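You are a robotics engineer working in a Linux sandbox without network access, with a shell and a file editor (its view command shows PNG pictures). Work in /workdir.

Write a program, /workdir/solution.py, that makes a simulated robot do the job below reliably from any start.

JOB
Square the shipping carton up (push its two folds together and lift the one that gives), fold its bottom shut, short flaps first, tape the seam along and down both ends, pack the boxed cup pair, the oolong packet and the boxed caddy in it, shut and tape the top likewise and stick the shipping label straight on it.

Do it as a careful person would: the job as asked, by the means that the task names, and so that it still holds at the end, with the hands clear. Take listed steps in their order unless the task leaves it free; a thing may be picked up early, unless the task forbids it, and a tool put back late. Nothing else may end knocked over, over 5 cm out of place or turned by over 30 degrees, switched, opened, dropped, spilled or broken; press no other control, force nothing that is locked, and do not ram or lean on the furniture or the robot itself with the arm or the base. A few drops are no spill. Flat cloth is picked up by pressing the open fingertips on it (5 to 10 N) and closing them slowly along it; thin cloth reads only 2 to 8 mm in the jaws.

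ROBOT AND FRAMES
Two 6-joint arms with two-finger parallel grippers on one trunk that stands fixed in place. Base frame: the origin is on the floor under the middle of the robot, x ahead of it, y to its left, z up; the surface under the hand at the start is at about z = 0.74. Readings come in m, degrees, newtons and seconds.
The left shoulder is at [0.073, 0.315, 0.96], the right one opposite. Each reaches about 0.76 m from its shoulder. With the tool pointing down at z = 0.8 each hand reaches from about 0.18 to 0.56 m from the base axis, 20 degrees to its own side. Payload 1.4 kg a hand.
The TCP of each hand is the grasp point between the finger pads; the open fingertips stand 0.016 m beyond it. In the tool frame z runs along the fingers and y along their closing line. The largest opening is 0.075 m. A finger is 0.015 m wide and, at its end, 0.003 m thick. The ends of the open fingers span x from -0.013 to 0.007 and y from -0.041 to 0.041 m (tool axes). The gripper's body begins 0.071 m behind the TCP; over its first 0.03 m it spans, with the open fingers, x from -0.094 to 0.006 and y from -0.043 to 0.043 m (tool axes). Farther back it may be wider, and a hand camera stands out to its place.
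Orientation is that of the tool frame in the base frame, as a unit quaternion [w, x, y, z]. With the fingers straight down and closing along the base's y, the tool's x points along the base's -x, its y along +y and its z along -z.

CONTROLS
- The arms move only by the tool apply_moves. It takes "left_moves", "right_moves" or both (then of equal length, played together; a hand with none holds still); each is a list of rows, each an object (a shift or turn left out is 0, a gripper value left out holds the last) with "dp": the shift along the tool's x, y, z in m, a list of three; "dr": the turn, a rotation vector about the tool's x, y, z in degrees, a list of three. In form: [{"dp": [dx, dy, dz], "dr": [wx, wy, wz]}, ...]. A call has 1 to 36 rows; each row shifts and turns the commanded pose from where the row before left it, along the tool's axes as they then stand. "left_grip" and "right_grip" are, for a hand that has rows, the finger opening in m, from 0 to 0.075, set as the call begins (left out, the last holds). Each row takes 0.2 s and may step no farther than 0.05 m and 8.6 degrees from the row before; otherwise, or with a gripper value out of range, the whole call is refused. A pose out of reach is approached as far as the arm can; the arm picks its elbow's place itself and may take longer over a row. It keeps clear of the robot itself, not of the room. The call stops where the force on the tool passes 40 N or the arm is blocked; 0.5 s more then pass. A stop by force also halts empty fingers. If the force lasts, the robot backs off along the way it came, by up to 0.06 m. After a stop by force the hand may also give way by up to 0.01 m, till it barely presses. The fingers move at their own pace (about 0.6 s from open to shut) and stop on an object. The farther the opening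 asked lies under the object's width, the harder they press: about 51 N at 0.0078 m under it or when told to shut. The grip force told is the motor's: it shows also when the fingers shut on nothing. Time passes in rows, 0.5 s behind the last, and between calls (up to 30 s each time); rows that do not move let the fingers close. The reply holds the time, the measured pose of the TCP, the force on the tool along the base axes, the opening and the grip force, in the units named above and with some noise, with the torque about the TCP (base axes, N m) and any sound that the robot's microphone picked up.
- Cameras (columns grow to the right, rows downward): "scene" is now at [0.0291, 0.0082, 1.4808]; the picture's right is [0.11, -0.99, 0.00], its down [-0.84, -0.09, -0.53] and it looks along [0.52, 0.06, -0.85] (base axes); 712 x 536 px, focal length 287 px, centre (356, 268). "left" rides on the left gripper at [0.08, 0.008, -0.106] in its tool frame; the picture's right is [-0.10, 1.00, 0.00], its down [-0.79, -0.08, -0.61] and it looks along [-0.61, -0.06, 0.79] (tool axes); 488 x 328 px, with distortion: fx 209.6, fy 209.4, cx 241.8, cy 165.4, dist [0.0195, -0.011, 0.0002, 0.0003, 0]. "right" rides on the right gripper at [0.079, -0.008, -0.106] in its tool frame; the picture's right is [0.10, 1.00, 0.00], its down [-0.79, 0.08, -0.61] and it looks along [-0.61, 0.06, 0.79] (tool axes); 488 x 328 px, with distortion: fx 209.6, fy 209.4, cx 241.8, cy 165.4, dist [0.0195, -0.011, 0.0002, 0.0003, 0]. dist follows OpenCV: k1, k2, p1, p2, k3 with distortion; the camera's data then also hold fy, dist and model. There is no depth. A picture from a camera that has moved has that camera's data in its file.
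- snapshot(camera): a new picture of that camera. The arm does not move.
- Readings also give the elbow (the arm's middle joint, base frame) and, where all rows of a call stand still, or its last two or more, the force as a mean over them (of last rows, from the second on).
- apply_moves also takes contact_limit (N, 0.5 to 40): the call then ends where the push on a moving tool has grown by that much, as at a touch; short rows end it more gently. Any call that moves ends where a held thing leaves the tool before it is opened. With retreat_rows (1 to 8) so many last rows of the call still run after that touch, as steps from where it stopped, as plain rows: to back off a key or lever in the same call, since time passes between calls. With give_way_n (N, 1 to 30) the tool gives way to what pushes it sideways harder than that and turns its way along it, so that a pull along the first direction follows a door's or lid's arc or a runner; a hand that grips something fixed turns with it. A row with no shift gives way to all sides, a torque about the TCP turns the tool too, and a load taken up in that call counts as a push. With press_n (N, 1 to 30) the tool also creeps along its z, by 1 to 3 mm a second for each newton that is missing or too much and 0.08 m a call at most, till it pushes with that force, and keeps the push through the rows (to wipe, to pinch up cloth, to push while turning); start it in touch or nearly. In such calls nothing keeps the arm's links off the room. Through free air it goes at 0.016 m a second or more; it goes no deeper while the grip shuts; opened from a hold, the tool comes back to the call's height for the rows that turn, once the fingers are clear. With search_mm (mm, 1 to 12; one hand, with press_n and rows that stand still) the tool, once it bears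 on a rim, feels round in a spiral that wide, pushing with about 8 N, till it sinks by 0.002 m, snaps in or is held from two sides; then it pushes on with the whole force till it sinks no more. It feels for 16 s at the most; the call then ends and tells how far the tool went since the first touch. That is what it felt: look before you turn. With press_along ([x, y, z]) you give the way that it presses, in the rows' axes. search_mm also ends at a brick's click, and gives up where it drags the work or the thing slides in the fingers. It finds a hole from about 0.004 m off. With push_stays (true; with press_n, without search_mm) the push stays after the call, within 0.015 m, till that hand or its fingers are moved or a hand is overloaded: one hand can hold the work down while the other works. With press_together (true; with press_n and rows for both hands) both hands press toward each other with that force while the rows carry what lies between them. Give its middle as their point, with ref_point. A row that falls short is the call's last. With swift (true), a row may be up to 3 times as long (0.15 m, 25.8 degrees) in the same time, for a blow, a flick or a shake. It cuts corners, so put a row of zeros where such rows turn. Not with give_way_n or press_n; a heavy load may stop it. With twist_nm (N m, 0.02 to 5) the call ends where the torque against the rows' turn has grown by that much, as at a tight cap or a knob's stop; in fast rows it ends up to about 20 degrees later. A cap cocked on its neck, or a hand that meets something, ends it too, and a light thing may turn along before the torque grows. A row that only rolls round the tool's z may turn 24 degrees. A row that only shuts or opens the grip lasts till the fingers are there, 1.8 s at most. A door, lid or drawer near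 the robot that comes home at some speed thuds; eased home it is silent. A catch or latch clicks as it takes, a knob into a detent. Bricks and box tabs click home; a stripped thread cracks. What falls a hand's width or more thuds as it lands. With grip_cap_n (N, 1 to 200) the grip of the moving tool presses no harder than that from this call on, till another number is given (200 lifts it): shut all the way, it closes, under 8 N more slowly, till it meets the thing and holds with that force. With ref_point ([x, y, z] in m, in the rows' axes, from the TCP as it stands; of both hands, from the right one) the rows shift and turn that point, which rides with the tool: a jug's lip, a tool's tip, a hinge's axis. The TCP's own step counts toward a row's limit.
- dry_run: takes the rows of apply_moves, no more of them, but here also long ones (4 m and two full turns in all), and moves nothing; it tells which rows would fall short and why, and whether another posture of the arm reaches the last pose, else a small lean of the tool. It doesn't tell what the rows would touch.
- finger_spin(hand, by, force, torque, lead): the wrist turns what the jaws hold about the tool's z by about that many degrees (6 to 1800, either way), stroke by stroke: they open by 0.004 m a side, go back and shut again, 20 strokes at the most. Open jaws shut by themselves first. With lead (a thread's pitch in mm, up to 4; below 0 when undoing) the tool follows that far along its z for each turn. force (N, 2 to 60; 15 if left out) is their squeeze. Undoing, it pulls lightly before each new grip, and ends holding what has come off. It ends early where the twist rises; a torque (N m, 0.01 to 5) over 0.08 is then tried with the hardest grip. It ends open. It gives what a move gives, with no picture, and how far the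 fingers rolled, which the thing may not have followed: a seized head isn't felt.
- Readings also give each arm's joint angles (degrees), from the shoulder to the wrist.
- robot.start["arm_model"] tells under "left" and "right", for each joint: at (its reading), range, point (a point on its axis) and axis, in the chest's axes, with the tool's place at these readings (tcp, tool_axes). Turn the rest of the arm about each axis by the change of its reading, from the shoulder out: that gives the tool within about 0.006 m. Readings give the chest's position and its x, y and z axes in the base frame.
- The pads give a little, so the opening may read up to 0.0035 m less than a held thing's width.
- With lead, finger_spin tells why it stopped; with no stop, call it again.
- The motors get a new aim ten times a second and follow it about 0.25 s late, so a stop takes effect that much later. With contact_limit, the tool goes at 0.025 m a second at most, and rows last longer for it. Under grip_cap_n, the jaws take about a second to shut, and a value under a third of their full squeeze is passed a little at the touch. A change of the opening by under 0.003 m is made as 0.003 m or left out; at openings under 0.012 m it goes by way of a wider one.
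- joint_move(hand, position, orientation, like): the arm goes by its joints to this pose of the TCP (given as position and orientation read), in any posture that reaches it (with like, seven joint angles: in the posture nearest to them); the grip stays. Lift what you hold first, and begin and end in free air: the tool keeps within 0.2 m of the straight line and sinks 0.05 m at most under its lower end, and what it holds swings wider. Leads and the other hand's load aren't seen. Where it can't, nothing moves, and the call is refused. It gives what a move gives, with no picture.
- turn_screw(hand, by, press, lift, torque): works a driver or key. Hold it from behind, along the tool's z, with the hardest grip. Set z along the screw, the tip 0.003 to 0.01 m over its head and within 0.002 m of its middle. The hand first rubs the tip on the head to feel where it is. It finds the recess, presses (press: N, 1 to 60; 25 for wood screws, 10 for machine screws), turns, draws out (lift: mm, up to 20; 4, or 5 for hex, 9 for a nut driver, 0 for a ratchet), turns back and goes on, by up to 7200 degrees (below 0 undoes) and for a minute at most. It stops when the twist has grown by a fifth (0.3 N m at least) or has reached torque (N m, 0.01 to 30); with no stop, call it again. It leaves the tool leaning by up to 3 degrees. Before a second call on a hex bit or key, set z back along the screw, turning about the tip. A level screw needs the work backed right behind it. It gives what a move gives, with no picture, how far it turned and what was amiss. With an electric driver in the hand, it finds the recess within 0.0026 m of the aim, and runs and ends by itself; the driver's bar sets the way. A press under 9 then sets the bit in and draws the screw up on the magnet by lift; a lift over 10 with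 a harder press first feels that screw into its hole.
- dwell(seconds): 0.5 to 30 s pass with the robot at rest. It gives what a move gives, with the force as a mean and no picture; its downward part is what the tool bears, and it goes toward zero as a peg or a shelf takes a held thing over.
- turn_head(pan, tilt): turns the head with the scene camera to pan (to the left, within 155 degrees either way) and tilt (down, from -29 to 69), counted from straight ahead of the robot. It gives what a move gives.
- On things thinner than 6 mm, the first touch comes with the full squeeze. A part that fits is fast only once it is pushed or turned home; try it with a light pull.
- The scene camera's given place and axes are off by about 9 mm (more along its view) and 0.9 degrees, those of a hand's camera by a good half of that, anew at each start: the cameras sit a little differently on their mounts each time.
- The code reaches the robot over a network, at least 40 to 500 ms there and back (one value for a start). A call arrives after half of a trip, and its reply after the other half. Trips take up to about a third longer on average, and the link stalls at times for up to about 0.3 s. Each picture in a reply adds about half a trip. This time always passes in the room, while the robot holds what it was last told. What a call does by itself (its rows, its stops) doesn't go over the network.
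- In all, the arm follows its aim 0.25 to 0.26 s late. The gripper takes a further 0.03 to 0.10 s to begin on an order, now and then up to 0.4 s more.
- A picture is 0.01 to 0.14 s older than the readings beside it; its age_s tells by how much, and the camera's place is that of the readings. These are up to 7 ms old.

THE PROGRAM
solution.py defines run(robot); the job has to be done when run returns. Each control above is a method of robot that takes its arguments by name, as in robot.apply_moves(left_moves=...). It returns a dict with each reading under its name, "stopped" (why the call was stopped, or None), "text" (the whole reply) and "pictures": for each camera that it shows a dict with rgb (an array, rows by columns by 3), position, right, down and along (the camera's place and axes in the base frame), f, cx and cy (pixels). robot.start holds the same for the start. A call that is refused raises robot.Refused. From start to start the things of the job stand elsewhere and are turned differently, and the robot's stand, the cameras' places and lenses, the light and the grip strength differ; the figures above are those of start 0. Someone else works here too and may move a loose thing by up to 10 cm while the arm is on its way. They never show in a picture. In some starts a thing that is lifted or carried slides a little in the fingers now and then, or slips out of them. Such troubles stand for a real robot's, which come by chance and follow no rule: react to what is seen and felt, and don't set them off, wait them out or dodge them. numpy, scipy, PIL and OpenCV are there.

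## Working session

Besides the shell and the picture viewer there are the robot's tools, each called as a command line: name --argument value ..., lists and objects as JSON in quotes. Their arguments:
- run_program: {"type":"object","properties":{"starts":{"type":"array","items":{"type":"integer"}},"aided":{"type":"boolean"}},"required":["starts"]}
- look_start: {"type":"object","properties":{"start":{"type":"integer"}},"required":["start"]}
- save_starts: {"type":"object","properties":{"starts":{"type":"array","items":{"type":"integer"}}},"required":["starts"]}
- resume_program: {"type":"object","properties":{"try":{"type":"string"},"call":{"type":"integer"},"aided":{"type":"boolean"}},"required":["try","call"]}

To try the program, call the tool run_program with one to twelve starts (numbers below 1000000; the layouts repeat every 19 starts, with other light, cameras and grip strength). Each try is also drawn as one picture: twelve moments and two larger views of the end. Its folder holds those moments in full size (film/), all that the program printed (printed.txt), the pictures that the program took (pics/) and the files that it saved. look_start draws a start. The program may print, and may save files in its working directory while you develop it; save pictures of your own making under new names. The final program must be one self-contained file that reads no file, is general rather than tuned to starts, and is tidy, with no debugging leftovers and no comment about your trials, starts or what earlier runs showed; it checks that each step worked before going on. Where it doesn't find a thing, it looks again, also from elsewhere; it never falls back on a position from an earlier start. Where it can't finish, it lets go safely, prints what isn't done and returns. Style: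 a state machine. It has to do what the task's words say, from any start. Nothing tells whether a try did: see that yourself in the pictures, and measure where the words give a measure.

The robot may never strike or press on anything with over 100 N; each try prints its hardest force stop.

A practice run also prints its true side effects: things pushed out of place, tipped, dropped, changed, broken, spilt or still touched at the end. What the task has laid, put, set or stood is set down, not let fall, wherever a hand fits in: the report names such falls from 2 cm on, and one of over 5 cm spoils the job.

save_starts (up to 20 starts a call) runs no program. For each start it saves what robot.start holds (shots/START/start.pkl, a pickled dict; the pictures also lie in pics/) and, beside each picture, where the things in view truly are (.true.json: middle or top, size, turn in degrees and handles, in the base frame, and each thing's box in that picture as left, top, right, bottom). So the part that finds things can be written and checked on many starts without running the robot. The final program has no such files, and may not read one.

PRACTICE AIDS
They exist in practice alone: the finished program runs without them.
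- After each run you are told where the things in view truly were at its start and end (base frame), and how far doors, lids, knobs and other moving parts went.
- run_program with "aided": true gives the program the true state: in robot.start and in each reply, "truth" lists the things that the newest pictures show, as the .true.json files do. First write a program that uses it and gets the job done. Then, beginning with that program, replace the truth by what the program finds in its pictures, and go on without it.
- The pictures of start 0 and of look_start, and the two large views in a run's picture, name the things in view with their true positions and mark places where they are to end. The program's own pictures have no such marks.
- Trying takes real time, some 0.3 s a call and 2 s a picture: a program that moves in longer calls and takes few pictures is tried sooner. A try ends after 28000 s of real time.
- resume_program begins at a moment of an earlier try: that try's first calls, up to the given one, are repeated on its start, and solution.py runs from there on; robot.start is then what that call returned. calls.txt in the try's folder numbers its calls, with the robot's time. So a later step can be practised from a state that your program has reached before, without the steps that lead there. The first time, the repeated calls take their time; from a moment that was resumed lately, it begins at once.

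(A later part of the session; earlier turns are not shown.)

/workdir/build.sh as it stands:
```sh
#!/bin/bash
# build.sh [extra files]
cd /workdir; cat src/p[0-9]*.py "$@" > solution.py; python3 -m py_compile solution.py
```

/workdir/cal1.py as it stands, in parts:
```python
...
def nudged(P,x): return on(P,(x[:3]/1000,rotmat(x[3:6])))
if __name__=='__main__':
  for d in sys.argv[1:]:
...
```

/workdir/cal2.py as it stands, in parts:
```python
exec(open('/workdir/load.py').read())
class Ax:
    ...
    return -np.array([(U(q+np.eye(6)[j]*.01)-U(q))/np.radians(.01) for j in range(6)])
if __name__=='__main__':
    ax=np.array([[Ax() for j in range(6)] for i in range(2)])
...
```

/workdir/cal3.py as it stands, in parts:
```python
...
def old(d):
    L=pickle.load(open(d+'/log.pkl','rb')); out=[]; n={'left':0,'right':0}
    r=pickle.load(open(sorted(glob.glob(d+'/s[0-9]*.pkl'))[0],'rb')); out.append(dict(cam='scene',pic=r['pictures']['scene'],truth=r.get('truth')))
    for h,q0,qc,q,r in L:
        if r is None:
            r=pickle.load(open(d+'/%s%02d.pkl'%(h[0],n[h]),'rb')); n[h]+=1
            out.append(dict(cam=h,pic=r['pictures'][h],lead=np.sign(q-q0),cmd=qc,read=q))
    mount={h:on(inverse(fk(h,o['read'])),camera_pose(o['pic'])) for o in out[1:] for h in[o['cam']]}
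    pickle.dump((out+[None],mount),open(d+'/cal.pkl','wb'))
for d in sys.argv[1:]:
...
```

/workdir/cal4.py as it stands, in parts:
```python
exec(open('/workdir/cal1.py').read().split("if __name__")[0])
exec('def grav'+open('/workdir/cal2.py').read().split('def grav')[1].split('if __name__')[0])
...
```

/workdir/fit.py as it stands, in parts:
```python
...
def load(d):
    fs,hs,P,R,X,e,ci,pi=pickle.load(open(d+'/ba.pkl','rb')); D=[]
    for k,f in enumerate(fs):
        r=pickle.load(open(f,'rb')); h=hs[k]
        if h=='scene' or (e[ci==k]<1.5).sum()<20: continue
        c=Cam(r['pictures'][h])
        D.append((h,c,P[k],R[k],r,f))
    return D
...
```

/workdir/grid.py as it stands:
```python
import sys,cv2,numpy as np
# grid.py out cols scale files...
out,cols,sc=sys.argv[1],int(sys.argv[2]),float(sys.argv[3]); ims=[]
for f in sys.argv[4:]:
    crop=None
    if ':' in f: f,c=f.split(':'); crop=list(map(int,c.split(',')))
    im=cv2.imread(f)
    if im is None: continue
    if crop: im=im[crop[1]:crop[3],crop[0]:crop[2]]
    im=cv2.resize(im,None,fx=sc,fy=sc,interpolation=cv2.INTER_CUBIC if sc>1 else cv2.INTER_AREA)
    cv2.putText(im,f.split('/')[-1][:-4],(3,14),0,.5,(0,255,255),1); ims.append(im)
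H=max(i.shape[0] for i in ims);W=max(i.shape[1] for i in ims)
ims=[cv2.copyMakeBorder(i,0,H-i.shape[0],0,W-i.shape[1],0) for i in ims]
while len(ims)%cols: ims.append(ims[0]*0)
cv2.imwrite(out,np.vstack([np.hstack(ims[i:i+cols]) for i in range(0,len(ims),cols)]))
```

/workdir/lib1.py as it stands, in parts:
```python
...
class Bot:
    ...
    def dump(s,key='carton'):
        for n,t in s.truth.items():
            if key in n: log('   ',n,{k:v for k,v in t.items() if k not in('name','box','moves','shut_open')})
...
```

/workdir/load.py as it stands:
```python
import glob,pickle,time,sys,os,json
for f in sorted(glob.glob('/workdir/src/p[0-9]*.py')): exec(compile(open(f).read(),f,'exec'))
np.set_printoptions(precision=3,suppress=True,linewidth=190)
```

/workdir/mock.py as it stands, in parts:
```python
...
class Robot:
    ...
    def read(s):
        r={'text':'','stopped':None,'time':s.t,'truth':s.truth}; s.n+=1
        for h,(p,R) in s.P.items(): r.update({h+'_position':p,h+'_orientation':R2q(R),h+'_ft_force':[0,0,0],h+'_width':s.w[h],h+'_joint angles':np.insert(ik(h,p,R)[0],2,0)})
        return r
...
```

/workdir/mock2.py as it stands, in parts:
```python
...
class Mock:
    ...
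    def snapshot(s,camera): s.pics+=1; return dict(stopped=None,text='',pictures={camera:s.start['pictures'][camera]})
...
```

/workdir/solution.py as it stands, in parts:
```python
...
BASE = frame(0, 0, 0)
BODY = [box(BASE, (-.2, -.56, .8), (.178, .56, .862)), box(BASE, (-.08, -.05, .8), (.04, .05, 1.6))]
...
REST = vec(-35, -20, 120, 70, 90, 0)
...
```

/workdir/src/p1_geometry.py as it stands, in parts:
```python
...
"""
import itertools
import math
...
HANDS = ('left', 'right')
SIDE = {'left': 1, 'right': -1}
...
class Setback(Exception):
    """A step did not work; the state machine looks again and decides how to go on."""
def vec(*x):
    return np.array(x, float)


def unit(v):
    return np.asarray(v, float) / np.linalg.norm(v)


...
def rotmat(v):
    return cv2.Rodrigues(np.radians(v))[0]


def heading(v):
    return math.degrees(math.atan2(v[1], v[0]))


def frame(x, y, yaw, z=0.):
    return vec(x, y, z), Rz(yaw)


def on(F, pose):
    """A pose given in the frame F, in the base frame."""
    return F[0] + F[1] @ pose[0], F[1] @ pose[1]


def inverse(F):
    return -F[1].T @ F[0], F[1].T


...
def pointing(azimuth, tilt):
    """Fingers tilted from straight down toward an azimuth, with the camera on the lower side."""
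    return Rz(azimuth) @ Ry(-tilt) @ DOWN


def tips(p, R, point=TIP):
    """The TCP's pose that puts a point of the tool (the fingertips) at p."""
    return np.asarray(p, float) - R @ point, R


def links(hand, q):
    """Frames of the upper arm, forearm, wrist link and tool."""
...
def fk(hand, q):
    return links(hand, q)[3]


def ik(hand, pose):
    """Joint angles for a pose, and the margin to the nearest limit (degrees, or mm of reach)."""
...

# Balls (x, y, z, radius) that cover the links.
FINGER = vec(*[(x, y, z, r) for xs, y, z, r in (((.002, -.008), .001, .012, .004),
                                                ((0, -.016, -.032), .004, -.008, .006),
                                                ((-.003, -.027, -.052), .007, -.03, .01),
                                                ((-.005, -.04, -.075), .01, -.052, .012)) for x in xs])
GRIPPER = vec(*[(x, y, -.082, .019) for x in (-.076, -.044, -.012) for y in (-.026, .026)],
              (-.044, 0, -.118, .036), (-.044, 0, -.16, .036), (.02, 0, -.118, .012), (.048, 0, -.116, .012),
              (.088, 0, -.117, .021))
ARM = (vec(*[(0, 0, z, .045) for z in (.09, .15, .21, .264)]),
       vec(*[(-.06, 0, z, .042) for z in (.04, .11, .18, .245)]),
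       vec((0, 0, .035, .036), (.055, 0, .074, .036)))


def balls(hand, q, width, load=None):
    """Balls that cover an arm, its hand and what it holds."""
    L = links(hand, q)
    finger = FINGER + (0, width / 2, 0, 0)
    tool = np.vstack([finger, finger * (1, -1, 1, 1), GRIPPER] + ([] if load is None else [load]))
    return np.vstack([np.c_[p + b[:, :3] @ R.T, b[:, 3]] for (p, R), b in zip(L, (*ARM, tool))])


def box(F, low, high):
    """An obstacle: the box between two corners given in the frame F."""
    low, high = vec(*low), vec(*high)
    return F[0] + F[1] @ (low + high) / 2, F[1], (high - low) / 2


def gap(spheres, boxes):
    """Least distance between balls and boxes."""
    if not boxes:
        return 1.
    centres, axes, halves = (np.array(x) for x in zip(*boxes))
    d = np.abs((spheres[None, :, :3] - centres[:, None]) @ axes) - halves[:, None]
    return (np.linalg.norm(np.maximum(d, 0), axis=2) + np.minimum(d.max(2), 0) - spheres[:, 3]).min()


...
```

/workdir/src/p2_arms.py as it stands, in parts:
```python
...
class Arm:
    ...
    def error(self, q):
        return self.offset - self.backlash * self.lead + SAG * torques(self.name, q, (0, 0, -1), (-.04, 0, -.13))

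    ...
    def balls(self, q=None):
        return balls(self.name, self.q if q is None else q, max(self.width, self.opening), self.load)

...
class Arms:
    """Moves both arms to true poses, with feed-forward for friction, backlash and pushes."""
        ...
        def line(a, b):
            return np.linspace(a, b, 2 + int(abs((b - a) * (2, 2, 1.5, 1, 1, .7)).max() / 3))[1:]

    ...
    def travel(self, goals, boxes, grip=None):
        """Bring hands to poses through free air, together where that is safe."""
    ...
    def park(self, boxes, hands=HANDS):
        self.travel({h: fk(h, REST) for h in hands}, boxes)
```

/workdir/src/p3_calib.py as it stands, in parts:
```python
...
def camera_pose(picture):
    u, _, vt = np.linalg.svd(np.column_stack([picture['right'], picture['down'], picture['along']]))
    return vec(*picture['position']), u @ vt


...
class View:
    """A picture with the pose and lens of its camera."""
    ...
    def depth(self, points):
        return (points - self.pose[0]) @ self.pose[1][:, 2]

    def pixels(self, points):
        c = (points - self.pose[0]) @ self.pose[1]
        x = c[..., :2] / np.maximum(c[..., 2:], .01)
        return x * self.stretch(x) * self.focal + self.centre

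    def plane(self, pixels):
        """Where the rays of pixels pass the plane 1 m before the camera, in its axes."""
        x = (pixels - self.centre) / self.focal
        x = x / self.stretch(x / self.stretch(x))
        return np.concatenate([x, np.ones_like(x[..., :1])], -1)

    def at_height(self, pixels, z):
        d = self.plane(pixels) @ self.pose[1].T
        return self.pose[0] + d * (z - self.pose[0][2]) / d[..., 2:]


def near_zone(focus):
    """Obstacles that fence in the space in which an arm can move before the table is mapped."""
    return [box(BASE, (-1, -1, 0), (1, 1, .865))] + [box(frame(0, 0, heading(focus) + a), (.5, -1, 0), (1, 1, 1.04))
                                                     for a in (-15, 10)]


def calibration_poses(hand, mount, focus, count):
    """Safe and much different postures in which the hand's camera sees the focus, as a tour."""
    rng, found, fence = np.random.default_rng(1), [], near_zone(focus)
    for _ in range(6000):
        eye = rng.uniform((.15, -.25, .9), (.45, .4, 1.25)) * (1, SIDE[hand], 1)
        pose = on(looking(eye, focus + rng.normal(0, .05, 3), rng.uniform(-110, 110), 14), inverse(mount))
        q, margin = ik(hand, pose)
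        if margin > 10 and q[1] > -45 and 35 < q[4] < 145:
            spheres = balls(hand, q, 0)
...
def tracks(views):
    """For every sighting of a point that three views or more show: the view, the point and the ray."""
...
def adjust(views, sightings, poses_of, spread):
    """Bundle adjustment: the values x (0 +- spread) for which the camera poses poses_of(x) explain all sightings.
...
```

View /workdir/tmp/a.png

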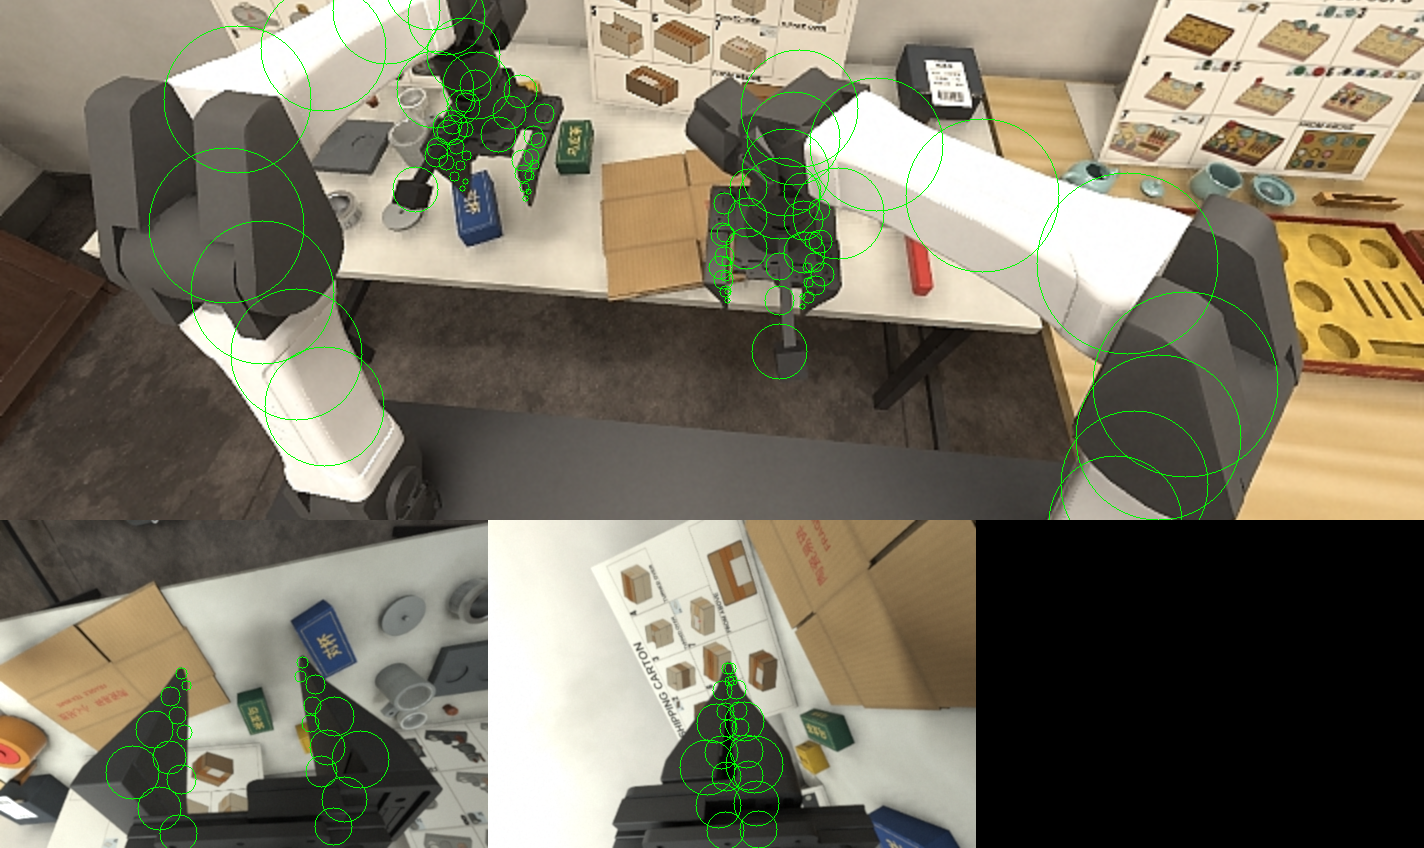

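```bash
cd /workdir; cat > src/x_carve.py <<'EOF'
import pickle,time
def run(robot):
    A=Arms(robot); S=robot.start; out=[]; focus=vec(.6,.05,.83); Z=near_zone(focus); h='right'
    A.park(Z)
    def snap(): out.append((A[h].read.copy(),A[h].lead.copy(),A[h].width,robot.snapshot(camera='scene')['pictures']['scene']))
    snap(); rng=np.random.default_rng(0); Q=[]
    while len(Q)<44:
        q=rng.uniform((0,0,20,-85,15,-110),(55,70,120,85,165,110)); B=balls(h,q,.075); p=fk(h,q)[0]
        if gap(B,[box(BASE,(-1,-1,0),(1,1,.88)),box(BASE,(.66,-1,0),(1,1,2))])>.02 and B[8:,0].min()>.3 and B[8:,2].max()<1.3 and -.25<p[1]<.15: Q.append(q)
    Z=[box(BASE,(-1,-1,0),(1,1,.86)),box(BASE,(.68,-1,0),(1,1,2))]
    while Q:
        q=Q.pop(min(range(len(Q)),key=lambda i:abs(Q[i]-A[h].q).max()))
        try: A.travel({h:fk(h,q)},Z,{h:.075 if len(Q)>16 else 0}); snap()
        except Setback as e: print(e)
    pickle.dump(out,open('carve.pkl','wb'))
EOF
./build.sh src/x_carve.py; python3 mock2.py 4
```

```text
4 calls 45 pics 45 time 142
```

run_program --starts '[4]' --aided true

```text
start 4: the program ran to its end; ended at 166 s after 90 calls; force stops 0; side effects: none; picture: runs/062_start4/film.png
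truly, at the start (base frame, m): shipping carton middle [0.476, 0.105, 0.742], turned -76.0 degrees; boxed cup pair middle [0.46, 0.397, 0.759], turned -154.0 degrees; shipping carton inside top [0.435, 0.095, 0.813], turned -76.0 degrees; oolong packet middle [0.589, 0.274, 0.757], turned 7.0 degrees; boxed caddy middle [0.68, 0.384, 0.76], turned 14.0 degrees; shipping label middle [0.734, -0.338, 0.815], turned -90.0 degrees; shipping carton back bottom flap middle [0.428, -0.05, 0.751], turned to 0.0 degrees (shut 90.0, open 0.0); shipping carton left bottom flap middle [0.391, 0.115, 0.748], turned to 0.0 degrees (shut 90.0, open 0.0); shipping carton left wall middle [0.469, 0.135, 0.748], turned to 2.0 degrees (shut 90.0, open 0.0); shipping carton front bottom flap middle [0.395, 0.085, 0.742], turned to 0.0 degrees (shut 90.0, open 0.0); shipping carton left top flap middle [0.546, 0.154, 0.748], turned to 0.0 degrees (shut 90.0, open 0.0); millstone lid middle [0.445, 0.51, 0.752], turned 90.0 degrees; shipping carton back wall middle [0.51, -0.03, 0.751], turned to 178.0 degrees (shut 90.0, open 0.0); shipping carton front top flap middle [0.557, 0.126, 0.742], turned to 0.0 degrees (shut 90.0, open 0.0); millstone bowl middle [0.575, 0.524, 0.771], turned -30.0 degrees; infuser basket middle [0.435, 0.6, 0.758], turned 90.0 degrees
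truly, at the end (base frame, m): shipping carton middle [0.476, 0.105, 0.742], turned -76.0 degrees; boxed cup pair middle [0.46, 0.397, 0.759], turned -154.0 degrees; shipping carton inside top [0.435, 0.095, 0.813], turned -76.0 degrees; oolong packet middle [0.589, 0.274, 0.757], turned 7.0 degrees; boxed caddy middle [0.68, 0.384, 0.76], turned 14.0 degrees; shipping label middle [0.734, -0.338, 0.815], turned -90.0 degrees; millstone lid middle [0.445, 0.51, 0.752], turned 90.0 degrees; infuser basket middle [0.435, 0.6, 0.758], turned 90.0 degrees; shipping carton left bottom flap middle [0.391, 0.115, 0.748], turned to 0.0 degrees (shut 90.0, open 0.0); crank handle middle [0.435, 0.679, 0.77], turned 90.0 degrees; shipping carton front bottom flap middle [0.395, 0.085, 0.742], turned to 0.0 degrees (shut 90.0, open 0.0); shipping carton left wall middle [0.469, 0.135, 0.748], turned to 2.0 degrees (shut 90.0, open 0.0); millstone bowl middle [0.575, 0.524, 0.771], turned -30.0 degrees
truly, parts that move: shipping carton back bottom flap turns from 90 (shut) to 0 (open) degrees: 0 at the start, 0 to 0 on the way, 0 at the end; shipping carton left bottom flap turns from 90 (shut) to 0 (open) degrees: 0 at the start, 0 to 0 on the way, 0 at the end; shipping carton left wall turns from 90 (shut) to 0 (open) degrees: 2 at the start, 2 to 2 on the way, 2 at the end; shipping carton front bottom flap turns from 90 (shut) to 0 (open) degrees: 0 at the start, 0 to 0 on the way, 0 at the end; shipping carton left top flap turns from 90 (shut) to 0 (open) degrees: 0 at the start, 0 to 0 on the way, 0 at the end; shipping carton back wall turns from 90 (shut) to 0 (open) degrees: 178 at the start, 178 to 178 on the way, 178 at the end; shipping carton front top flap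 turns from 90 (shut) to 0 (open) degrees: 0 at the start, 0 to 0 on the way, 0 at the end; shipping carton back top flap turns from 90 (shut) to 0 (open) degrees: 0 at the start, 0 to 0 on the way, 0 at the end
```

```bash
cd /workdir; cat > t.py <<'EOF'
exec(open('/workdir/cal1.py').read().split("if __name__")[0])
x=pickle.load(open('runs/061_start4/ba1.pkl','rb'))[0]; D=pickle.load(open('runs/062_start4/carve.pkl','rb')); h='right'
pose=nudged(camera_pose(D[0][3]),x[:6]); v=View('scene',D[0][3],pose)
G=np.array([cv2.GaussianBlur(d[3]['rgb'].astype(np.float32).mean(2),(0,0),.6) for d in D])
# dark parts only: a voxel is carved where the picture is bright
def carve(k,lo,hi,sel,st=.004):
    P=np.stack(np.meshgrid(*[np.arange(a,b,st) for a,b in zip(lo,hi)],indexing='ij'),-1); n=np.zeros(P.shape[:3])
    for i,d in enumerate(D):
        if not sel(d) or i==0: continue
        p,R=links(h,d[0]+x[18:24])[k]; uv=np.round(v.pixels(p+P@R.T)).astype(int); uv=np.clip(uv,0,(711,535))
        bg=np.median(G,0) if 0 else BG
        n+=((abs(G[i]-bg)<.09*bg)&(bg>95))[uv[...,1],uv[...,0]]
    return P,n<=1
BG=np.where(abs(G[0]-np.median(G,0))<25,G[0],np.median(G,0))
def show(P,m,B,name):
    out=[]; sc=4000
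    for ax in(1,0,2):
        i,j=[a for a in range(3) if a!=ax]; t=m.sum(ax); im=cv2.cvtColor((255-np.clip(t*6+(t>0)*40,0,220)).astype(np.uint8).T,cv2.COLOR_GRAY2BGR)
        im=cv2.resize(im,None,fx=6,fy=6,interpolation=0); lo=P[0,0,0]; f=lambda a,b:(int((a-lo[i])/.004*6+3),int((b-lo[j])/.004*6+3))
        for g in np.arange(-.3,.4,.05):
            cv2.line(im,f(g,-1),f(g,1),(255,180,180) if abs(g)>.001 else (255,0,0)); cv2.line(im,f(-1,g),f(1,g),(255,180,180) if abs(g)>.001 else (255,0,0))
        for b in B: cv2.circle(im,f(b[i],b[j]),int(b[3]/.004*6),(0,160,0))
        cv2.putText(im,name+' '+'xyz'[i]+'xyz'[j],(3,12),0,.45,(0,0,255)); out.append(cv2.copyMakeBorder(im,0,400-im.shape[0],0,400-im.shape[1],0))
    return np.hstack(out)
f=FINGER+(0,.0375,0,0)
rows=[show(*carve(3,(-.13,-.11,-.23),(.13,.11,.03),lambda d:d[2]>.05),np.vstack([f,f*(1,-1,1,1),GRIPPER]),'tool'),
      show(*carve(2,(-.12,-.1,-.08),(.12,.1,.15),lambda d:1),ARM[2],'wrist'),show(*carve(1,(-.15,-.1,.05),(.05,.1,.31),lambda d:1),ARM[1],'fore')]
cv2.imwrite('tmp/a.png',np.vstack(rows))
EOF
python3 t.py
```

```text
(no output)
```

View /workdir/tmp/a.png

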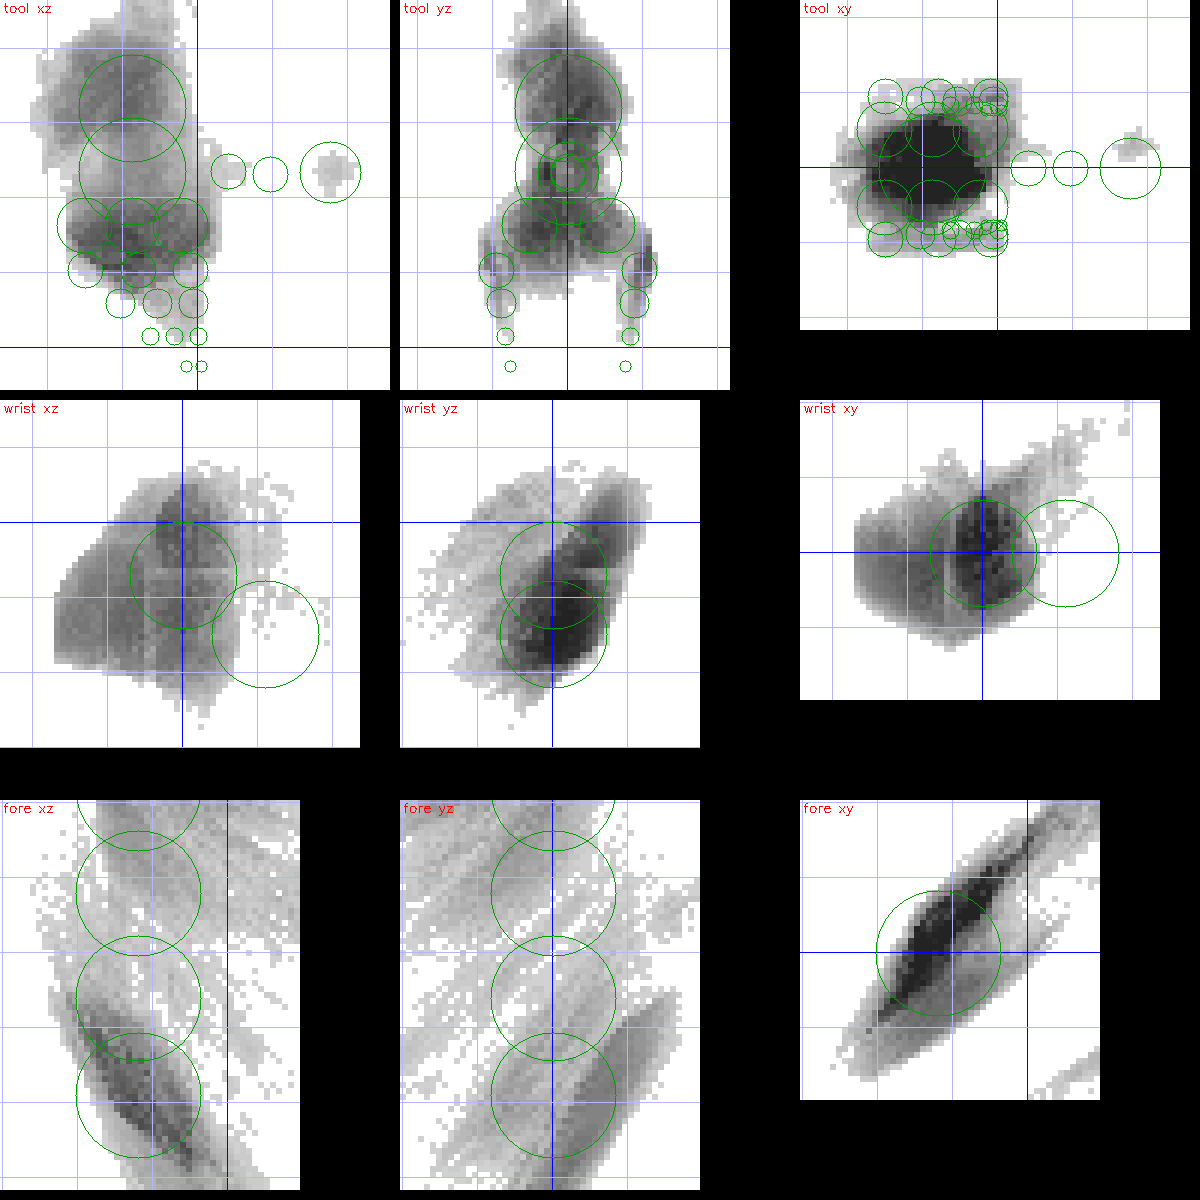

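```bash
cd /workdir; python3 - <<'P'
s=open('src/p1_geometry.py').read()
a=s.index("# Balls (x, y, z, radius)"); b=s.index("def box(F")
s=s[:a]+'''# Balls (x, y, z, radius) that cover the links.
FINGER = vec(*[(x, y, z, r) for xs, y, z, r in (((.002, -.008), .001, .012, .004),
                                                ((0, -.016, -.032), .004, -.008, .006),
                                                ((-.002, -.027, -.052), .008, -.032, .01),
                                                ((-.004, -.04, -.075), .014, -.058, .014)) for x in xs])
PALM = vec(*[(x, y, -.082, .019) for x in (-.074, -.04, -.006) for y in (-.028, .028)], (-.044, 0, -.118, .034))
CAMERA_POST = vec((.02, .01, -.118, .012), (.05, .011, -.117, .011), (.088, .012, -.118, .02))
UPPER = vec(*[(0, 0, z, .046) for z in (.09, .15, .21, .264)])
FORE = vec(*[(-.06, 0, z, r) for z, r in ((.03, .042), (.1, .034), (.17, .032), (.245, .04))])
WRIST = vec((0, 0, .03, .034), (0, 0, .074, .036), (-.056, 0, .07, .034))


def ball_groups(hand, q, width):
    """Balls that cover an arm and its hand, in convex groups."""
    upper, fore, wrist, tool = links(hand, q)
    finger = FINGER + (0, width / 2, 0, 0)
    return [placed(F, b) for F, b in ((upper, UPPER), (fore, FORE), (wrist, WRIST), (tool, PALM), (tool, finger),
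                                      (tool, finger * (1, -1, 1, 1)), (tool, CAMERA_POST * (1, SIDE[hand], 1, 1)))]


def placed(F, spheres):
    out = spheres.copy()
    out[:, :3] = F[0] + spheres[:, :3] @ F[1].T
    return out


def balls(hand, q, width, load=None):
    return np.vstack(ball_groups(hand, q, width) + ([] if load is None else [placed(fk(hand, q), load)]))


'''+s[b:]
open('src/p1_geometry.py','w').write(s)
s=open('src/p3_calib.py').read()
s=s.replace('''    return [box(BASE, (-1, -1, 0), (1, 1, .865))] + [box(frame(0, 0, heading(focus) + a), (.5, -1, 0), (1, 1, 1.04))
                                                     for a in (-15, 10)]''','''    return [box(BASE, (-1, -1, 0), (1, 1, .865))] + [box(frame(0, 0, heading(focus) + a), (far, -1, 0), (1, 1, 1.04))
                                                     for a, far in ((-45, .6), (-15, .5), (10, .5), (45, .7))]''')
s=s.replace('''    def at_height(self, pixels, z):
        d = self.plane(pixels) @ self.pose[1].T
        return self.pose[0] + d * (z - self.pose[0][2]) / d[..., 2:]
''','''    def at_height(self, pixels, z):
        d = self.plane(pixels) @ self.pose[1].T
        return self.pose[0] + d * (z - self.pose[0][2]) / d[..., 2:]

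    def cover(self, solids):
        """The pixels that convex solids, given by their corners, cover."""
        mask = np.zeros(self.rgb.shape[:2], np.uint8)
        for corners in solids:
            corners = corners[self.depth(corners) > .015]
            if len(corners) > 2:
                hull = cv2.convexHull(np.round(np.clip(self.pixels(corners), -3000, 3000) * 8).astype(np.int32))
                cv2.fillConvexPoly(mask, hull, 1, shift=3)
        return mask > 0

    def sample(self, image, pixels):
        grid = pixels.reshape(len(pixels), -1, 2).astype(np.float32)
        return cv2.remap(image, grid, None, cv2.INTER_LINEAR, borderMode=cv2.BORDER_REPLICATE).reshape(
            pixels.shape[:-1] + image.shape[2:])
''')
s+='''

def nudged(pose, x):
    """A pose shifted by x[:3] mm and turned by x[3:] degrees."""
    return on(pose, (x[:3] / 1000, rotmat(x[3:6])))


class Eyes:
    """Takes pictures with corrected camera poses and colours, and marks what the robot itself hides."""

    AROUND = vec(*[unit(d) for d in itertools.product((-1, 0, 1), repeat=3) if any(d)])

    def __init__(self, robot, arms):
        self.robot, self.arms = robot, arms
        pictures = robot.start['pictures']
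        self.mount = {h: on(inverse(fk(h, arms[h].read)), camera_pose(pictures[h])) for h in HANDS}
        self.fault = {name: np.zeros(6) for name in pictures}
        self.white = {name: np.ones(3) for name in pictures}

    def camera(self, hand):
        """The pose of a hand's camera in its tool frame."""
        return nudged(self.mount[hand], self.fault[hand])

    def look(self, name='scene'):
        picture = self.robot.snapshot(camera=name)['pictures'][name]
        given = camera_pose(picture)
        if name == 'scene':
            view = View(name, picture, nudged(given, self.fault[name]))
        else:
            self.arms[name].read = ik(name, on(given, inverse(self.mount[name])))[0]
            view = View(name, picture, on(self.arms[name].pose, self.camera(name)))
        solids = [corners(BODY[0])]
        for h in HANDS:
            groups = ball_groups(h, self.arms[h].q, self.arms[h].width)
            groups += [np.vstack([groups[2][1], groups[3][-1]])]
            for group in groups[3:6] if h == name else groups:
                solids.append((group[:, None, :3] + (group[:, None, 3:] + (.002 if h == name else .005)) * self.AROUND).reshape(-1, 3))
        view.given, view.hidden = given, view.cover(solids)
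        view.colour = (view.rgb / self.white[name]).astype(np.float32)
        return view

    def calibrate(self, count=12):
        """Find the faults of joints and cameras from pictures of the bench.  Gives the points seen."""
        arms, (eye, axes) = self.arms, camera_pose(self.robot.start['pictures']['scene'])
        focus = .6 * unit(axes[:, 2] * (1, 1, 0)) + (0, 0, .83)
        fence, shots = near_zone(focus), []
        arms.travel({h: fk(h, REST) for h in HANDS}, fence, {h: 0 for h in HANDS})
        views = [self.look()]
        for h in HANDS:
            for pose in calibration_poses(h, self.mount[h], focus, count):
                with contextlib.suppress(Setback):
                    arms.travel({h: pose}, fence)
                    views.append(self.look(h))
                    shots.append((h, arms[h].q, arms[h].lead.copy()))
            arms.park(fence, [h])
        return self.solve(views, shots)

    def solve(self, views, shots):
        def poses_of(x):
            fault, chance = dict(zip(HANDS, x[6:42].reshape(2, 3, 6))), x[42:].reshape(-1, 6)
            return [nudged(views[0].given, x)] + [
                on(fk(h, q + fault[h][0] - fault[h][1] * lead + extra), nudged(self.mount[h], fault[h][2]))
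                for (h, q, lead), extra in zip(shots, chance)]

        arm_spread = (2, .7, .7, 3, 3, 3, .1, .05, .05, .3, .2, .3, 3.5, 3.5, 3.5, .4, .4, .4)
        spread = np.r_[7, 7, 10, .7, .7, .7, arm_spread * 2, (.08, .08, .08, .18, .15, .2) * len(shots)]
        sightings = tracks(views)
        if len(sightings[0]) < 300:
            raise Setback('the cameras see too little to calibrate by')
        x, points, off = adjust(views, sightings, poses_of, spread)
        if np.median(off) > .8:
            raise Setback('the calibration does not fit the pictures')
        self.fault['scene'] = x[:6]
        for h, (offset, backlash, fault) in zip(HANDS, x[6:42].reshape(2, 3, 6)):
            arm, self.fault[h] = self.arms[h], fault
            arm.offset, arm.backlash = arm.offset + offset, np.maximum(arm.backlash + backlash, 0)
            arm.aim = arm.pose
        for name in self.white:
            rgb = np.vstack([v.rgb[~v.hidden][::7] for v in views if v.name == name]).astype(float)
            rgb = rgb[(rgb.min(1) > np.percentile(rgb.min(1), 55)) & (rgb.max(1) < 250)]
            self.white[name] = np.median(rgb / rgb[:, 1:2], axis=0) * np.median(rgb[:, 1])
        return points[np.bincount(sightings[1], off < 1) >= 4]
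'''
open('src/p3_calib.py','w').write(s)
s=open('src/p1_geometry.py').read()
s=s.replace("import itertools","import contextlib\nimport itertools").replace('''def gap(spheres''','''def corners(obstacle):
    centre, axes, half = obstacle
    return centre + vec(*itertools.product((-1, 1), repeat=3)) * half @ axes.T


def gap(spheres''')
open('src/p1_geometry.py','w').write(s)
P
cat > replay.py <<'EOF'
exec(open('/workdir/load.py').read())
class Rep:
    def snapshot(s,camera): return {'pictures':{camera:s.pic}}
def replay(d,keep=lambda k:True):
    out,mount=pickle.load(open(d+'/cal.pkl','rb')); r=Rep(); r.start=pickle.load(open('/workdir/shots/%s/start.pkl'%d.split('start')[1],'rb'))
    A=Arms(r); E=Eyes(r,A); T={}
    def look(o):
        for h in HANDS: A[h].read=REST-A[h].error(REST); A[h].width=0; A[h].lead=np.zeros(6)
        if o['cam']!='scene': A[o['cam']].read=o['read']; A[o['cam']].lead=o['lead']
        r.pic=o['pic']; return E.look(o['cam'])
    V=[look(out[0])]; shots=[]
    for k,o in enumerate(out[1:-1]):
        if keep(k): V.append(look(o)); shots.append((o['cam'],A[o['cam']].q,o['lead']))
    X=E.solve(V,shots)
    for o in out[:-1]:
        for t in o.get('truth') or []: T[t['name']]=t
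    return A,E,X,[look(o) for o in out[:-1]],T
if __name__=='__main__':
    for d in sys.argv[1:]:
        A,E,X,V,T=replay(d); print(d,len(X),E.white)
        pickle.dump((X,[v.__dict__ for v in V],T),open(d+'/views.pkl','wb'))
        for name,keep in(('half',lambda k:k%2==0),('3/4',lambda k:k%4!=1)):
            B,E2,X2,V2,_=replay(d,keep); o=[]
            for h in HANDS:
                q=ik(h,tips((.4,.1*SIDE[h],.82),pointing(-90*SIDE[h],35)))[0]; o.append(1000*(fk(h,q+A[h].offset)[0]-fk(h,q+B[h].offset)[0]))
            P=vec(.4,0,.82); print('  ',name,np.round(o,1).tolist(),np.round(1000*(P-V2[0].at_height(V[0].pixels(P),.82)),1))
EOF
python3 replay.py runs/061_start{4,8,13} runs/007_start{2,17}
```

```text
runs/061_start4 521 {'scene': array([222.802, 209.   , 187.379]), 'right': array([218.238, 214.   , 194.069]), 'left': array([203.846, 203.   , 189.531])}
   half [[-0.8, -1.0, -0.1], [-0.2, -0.9, 0.2]] [-0.5 -0.5  0. ]
   3/4 [[-0.2, 0.0, 0.1], [-0.3, 0.1, -0.0]] [-1.3  0.4  0. ]
runs/061_start8 673 {'scene': array([193.44 , 182.   , 170.565]), 'right': array([198.736, 190.   , 184.184]), 'left': array([215.172, 210.   , 201.724])}
   half [[-0.2, 0.0, -0.3], [0.2, -0.3, -0.5]] [ 0.4 -0.2  0. ]
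   3/4 [[0.2, -0.0, 0.5], [0.3, -0.0, 0.0]] [ 0.6 -0.   0. ]
runs/061_start13 539 {'scene': array([188.888, 174.   , 159.5  ]), 'right': array([189.047, 177.   , 161.382]), 'left': array([175.158, 156.   , 139.47 ])}
   half [[1.4, 2.8, 0.2], [1.5, 2.1, -0.2]] [1.7 3.2 0. ]
   3/4 [[0.1, -0.3, 0.2], [0.3, -0.2, 0.2]] [ 0.2 -0.5  0. ]
runs/007_start2 692 {'scene': array([159.845, 163.   , 160.018]), 'right': array([167.   , 167.   , 160.815]), 'left': array([195.767, 200.   , 194.332])}
   half [[-0.4, -0.2, -1.0], [0.8, 0.4, -1.5]] [ 0.1 -1.1 -0. ]
   3/4 [[-1.0, 0.2, 0.0], [-0.1, 0.5, 0.1]] [ 0.1  0.4 -0. ]
runs/007_start17 377 {'scene': array([204.439, 194.   , 183.789]), 'right': array([203.856, 189.   , 175.238]), 'left': array([211.028, 203.   , 189.657])}
   half [[-2.5, 1.7, -0.1], [-0.9, 0.8, -0.3]] [ 0.6  1.1 -0. ]
   3/4 [[-0.1, -0.5, 1.0], [0.1, -1.2, -0.3]] [ 0.9 -1.3  0. ]
```

```bash
cd /workdir; cat > t.py <<'EOF'
exec(open('/workdir/load.py').read())
def views(d):
    X,D,T=pickle.load(open(d+'/views.pkl','rb')); V=[]
    for o in D: v=View.__new__(View); v.__dict__=o; V.append(v)
    return X,V,T
def hs(c):
    a,b=c[...,0]-c[...,1],(c[...,0]+c[...,1])/2-c[...,2]
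    return np.degrees(np.arctan2(b,a)),np.hypot(a,b)/(c.max(-1)+.05),c.max(-1)
if __name__=='__main__':
  for d in sys.argv[1:]:
    X,V,T=views(d); v=V[0]; print(d)
    g=T.get('red tape gun'); G=frame(*g['centre'][:2],g['yaw']) if g else None
    P={n:(vec(*T[n]['centre'])+(0,0,T[n]['size'][2]/2),.015) for n in('boxed cup pair','oolong packet','boxed caddy','shipping carton') if n in T}
    if g: P.update(hub=(G[0]+G[1]@(.035,.0075,.798),.015),roll=(G[0]+G[1]@(.035,.052,.793),.003),handle=(G[0]+G[1]@(-.09,-.017,.78),.005))
    l=vec(*T['shipping label']['centre']); P.update(feeder=(l+(.07,0,0),.01),wood=(l*(1,1,0)+(0,-.15,.74),.02),floor=(l*(1,0,0)+(-.43,0,.74),.02),table=(l*(1,1,0)+(-.05,.12,.74),.02))
    for n,(p,r) in P.items():
        c=v.sample(v.colour,v.pixels(p+np.random.uniform(-r,r,(200,3))*(1,1,0))); h,s,m=hs(c)
        print('  %-16s hue'%n,np.round(np.percentile(h,(20,50,80))),'sat',np.round(np.percentile(s,(20,50,80)),2),'val',np.round(np.percentile(m,(20,50,80)),2))
EOF
python3 t.py runs/061_start{4,8,13}; ls runs/05[3-9]*/*.png | tr '\n' ' ' | sed 's/runs\///g; s/_start2//g; s/.png//g' | cut -c1-2500
```

```text
runs/061_start4
  boxed cup pair   hue [-114. -111. -110.] sat [0.07 0.4  0.49] val [0.57 0.63 0.72]
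  oolong packet    hue [ 99. 125. 169.] sat [0.21 0.27 0.32] val [0.44 0.56 0.77]
  boxed caddy      hue [73. 74. 74.] sat [0.35 0.54 0.6 ] val [0.76 0.88 0.94]
  shipping carton  hue [61. 62. 62.] sat [0.32 0.33 0.33] val [0.83 0.84 0.86]
  hub              hue [29. 29. 30.] sat [0.68 0.69 0.69] val [0.9  0.92 0.92]
  roll             hue [29. 29. 29.] sat [0.67 0.68 0.69] val [0.91 0.92 0.92]
  handle           hue [28. 30. 43.] sat [0.02 0.12 0.4 ] val [0.9  1.03 1.08]
  feeder           hue [-114. -112. -108.] sat [0.05 0.1  0.12] val [0.4  0.42 0.43]
  wood             hue [67. 68. 69.] sat [0.26 0.27 0.29] val [0.9  0.92 0.94]
  floor            hue [51. 54. 57.] sat [0.14 0.15 0.16] val [0.23 0.24 0.25]
  table            hue [138. 155. 170.] sat [0.01 0.01 0.01] val [0.95 0.98 0.99]
runs/061_start8
  boxed cup pair   hue [-110. -108.   69.] sat [0.07 0.23 0.49] val [0.5  0.59 0.8 ]
  oolong packet    hue [ 81. 101. 142.] sat [0.21 0.28 0.34] val [0.45 0.57 0.86]
  boxed caddy      hue [70. 73. 74.] sat [0.51 0.57 0.59] val [0.67 0.93 0.95]
  shipping carton  hue [60. 61. 62.] sat [0.31 0.32 0.33] val [0.82 0.83 0.84]
  hub              hue [28. 28. 29.] sat [0.67 0.68 0.69] val [0.93 0.95 0.96]
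  roll             hue [58. 59. 59.] sat [0.57 0.58 0.58] val [0.91 0.91 0.92]
  handle           hue [28. 28. 29.] sat [0.6  0.61 0.66] val [0.91 0.98 1.  ]
  feeder           hue [-121. -116. -111.] sat [0.12 0.14 0.15] val [0.42 0.43 0.44]
  wood             hue [65. 66. 67.] sat [0.24 0.26 0.3 ] val [0.96 0.99 1.01]
  floor            hue [-114. -104.  -93.] sat [0.06 0.06 0.07] val [0.4  0.41 0.43]
  table            hue [-163. -107.  152.] sat [0.01 0.01 0.02] val [1.05 1.06 1.07]
runs/061_start13
  boxed cup pair   hue [-107.   24.   65.] sat [0.08 0.17 0.32] val [0.49 0.61 0.78]
  oolong packet    hue [ 79.  96. 144.] sat [0.22 0.26 0.3 ] val [0.42 0.51 0.75]
  boxed caddy      hue [72. 73. 74.] sat [0.57 0.59 0.61] val [0.76 0.88 0.92]
  shipping carton  hue [58. 59. 60.] sat [0.33 0.33 0.34] val [0.78 0.79 0.8 ]
  hub              hue [28. 29. 35.] sat [0.66 0.67 0.68] val [0.86 0.9  0.92]
  roll             hue [50. 55. 57.] sat [0.54 0.56 0.57] val [0.88 0.9  0.91]
  handle           hue [27. 27. 28.] sat [0.62 0.63 0.63] val [0.82 0.83 0.83]
  feeder           hue [-126. -120. -112.] sat [0.04 0.05 0.07] val [0.39 1.11 1.36]
  wood             hue [-133.   66.   69.] sat [0.02 0.25 0.32] val [0.51 0.91 1.01]
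  floor            hue [-114. -103.  -91.] sat [0.04 0.06 0.07] val [0.31 0.32 0.33]
  table            hue [-161. -146. -126.] sat [0.01 0.02 0.02] val [1.01 1.03 1.04]
053/ pair_l 053/ pair_m 053/ pair_n_l 053/ pair_n_s 053/ pair_o_l 053/ pair_o_s 053/ pair_p_l 053/ pair_p_s 053/acket_l 053/acket_m 053/acket_n_l 053/acket_n_s 053/acket_o_l 053/acket_o_s 053/acket_p_l 053/acket_p_s 053/film 053/t0_s 053/t1_s 053/t2_s 054/caddy_l 054/caddy_m 054/caddy_o_l 054/caddy_o_s 054/caddy_p_l 054/caddy_p_s 054/film 055/b_s 055/c1_s 055/c2_s 055/c_s 055/d_s 055/film 055/h_s 055/k_s 055/l_s 055/m_s 055/o_s 055/p_s 055/t0_s 055/t1_s 055/t2_s 056/a_s 056/aa_l 056/aa_r 056/aa_s 056/b_s 056/bridge_s 056/c_s 056/d_s 056/e_s 056/f_s 056/film 056/g_s 056/h_s 056/i_s 056/j_s 056/k_s 056/l_s 056/m37_s 056/m45_s 056/n_s 056/o_s 056/t0_s 056/t1_s 056/t2_s 057/f1 057/f2 057/film 057/l 057/lf 057/r 057/t0_s 057/t1_s 057/t2_s 058/a_l 058/a_r 058/b_l 058/b_r 058/c_l 058/c_r 058/d_l 058/d_r 058/e_l 058/e_r 058/f_l 058/f_r 058/film 058/t0_s 058/t1_s 058/t2_s 059/a_l 059/a_r 059/a_s 059/b_l 059/b_r 059/b_s 059/c_l 059/c_r 059/c_s 059/d_l 059/d_r 059/d_s 059/e_l 059/e_r 059/e_s 059/f_l 059/f_r 059/f_s 059/film 059/g_l 059/g_r 059/g_s 059/h_l 059/h_r 059/h_s 059/i_l 059/i_r 059/i_s 
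```

```bash
cd /workdir; c=290,190,534,354; python3 grid.py tmp/a.png 3 1 runs/056*/aa_l.png runs/056*/aa_r.png runs/057*/l.png runs/057*/r.png runs/057*/f1.png runs/058*/f_r.png runs/053*/\ pair_m.png runs/059*/a_r.png runs/059*/i_l.png;  python3 grid.py tmp/b.png 3 2 runs/056*/aa_s.png:$c runs/055*/p_s.png:$c runs/058*/t2_s.png:$c; python3 -c "
import cv2,numpy as np
cv2.imwrite('tmp/a.png',np.vstack([cv2.imread('tmp/a.png'),cv2.imread('tmp/b.png')]))"
```

```text
[ WARN:0@0.008] global loadsave.cpp:275 findDecoder imread_('runs/056*/aa_s.png'): can't open/read file: check file path/integrity
[ WARN:0@0.008] global loadsave.cpp:275 findDecoder imread_('runs/055*/p_s.png'): can't open/read file: check file path/integrity
[ WARN:0@0.008] global loadsave.cpp:275 findDecoder imread_('runs/058*/t2_s.png'): can't open/read file: check file path/integrity
Traceback (most recent call last):
  File "/workdir/grid.py", line 12, in <module>
    H=max(i.shape[0] for i in ims);W=max(i.shape[1] for i in ims)
ValueError: max() iterable argument is empty
Traceback (most recent call last):
  File "<string>", line 3, in <module>
    cv2.imwrite('tmp/a.png',np.vstack([cv2.imread('tmp/a.png'),cv2.imread('tmp/b.png')]))
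                            ~~~~~~~~~^^^^^^^^^^^^^^^^^^^^^^^^^^^^^^^^^^^^^^^^^^^^^^^^^^^
ValueError: all the input array dimensions except for the concatenation axis must match exactly, but along dimension 1, the array at index 0 has size 1464 and the array at index 1 has size 1536
```

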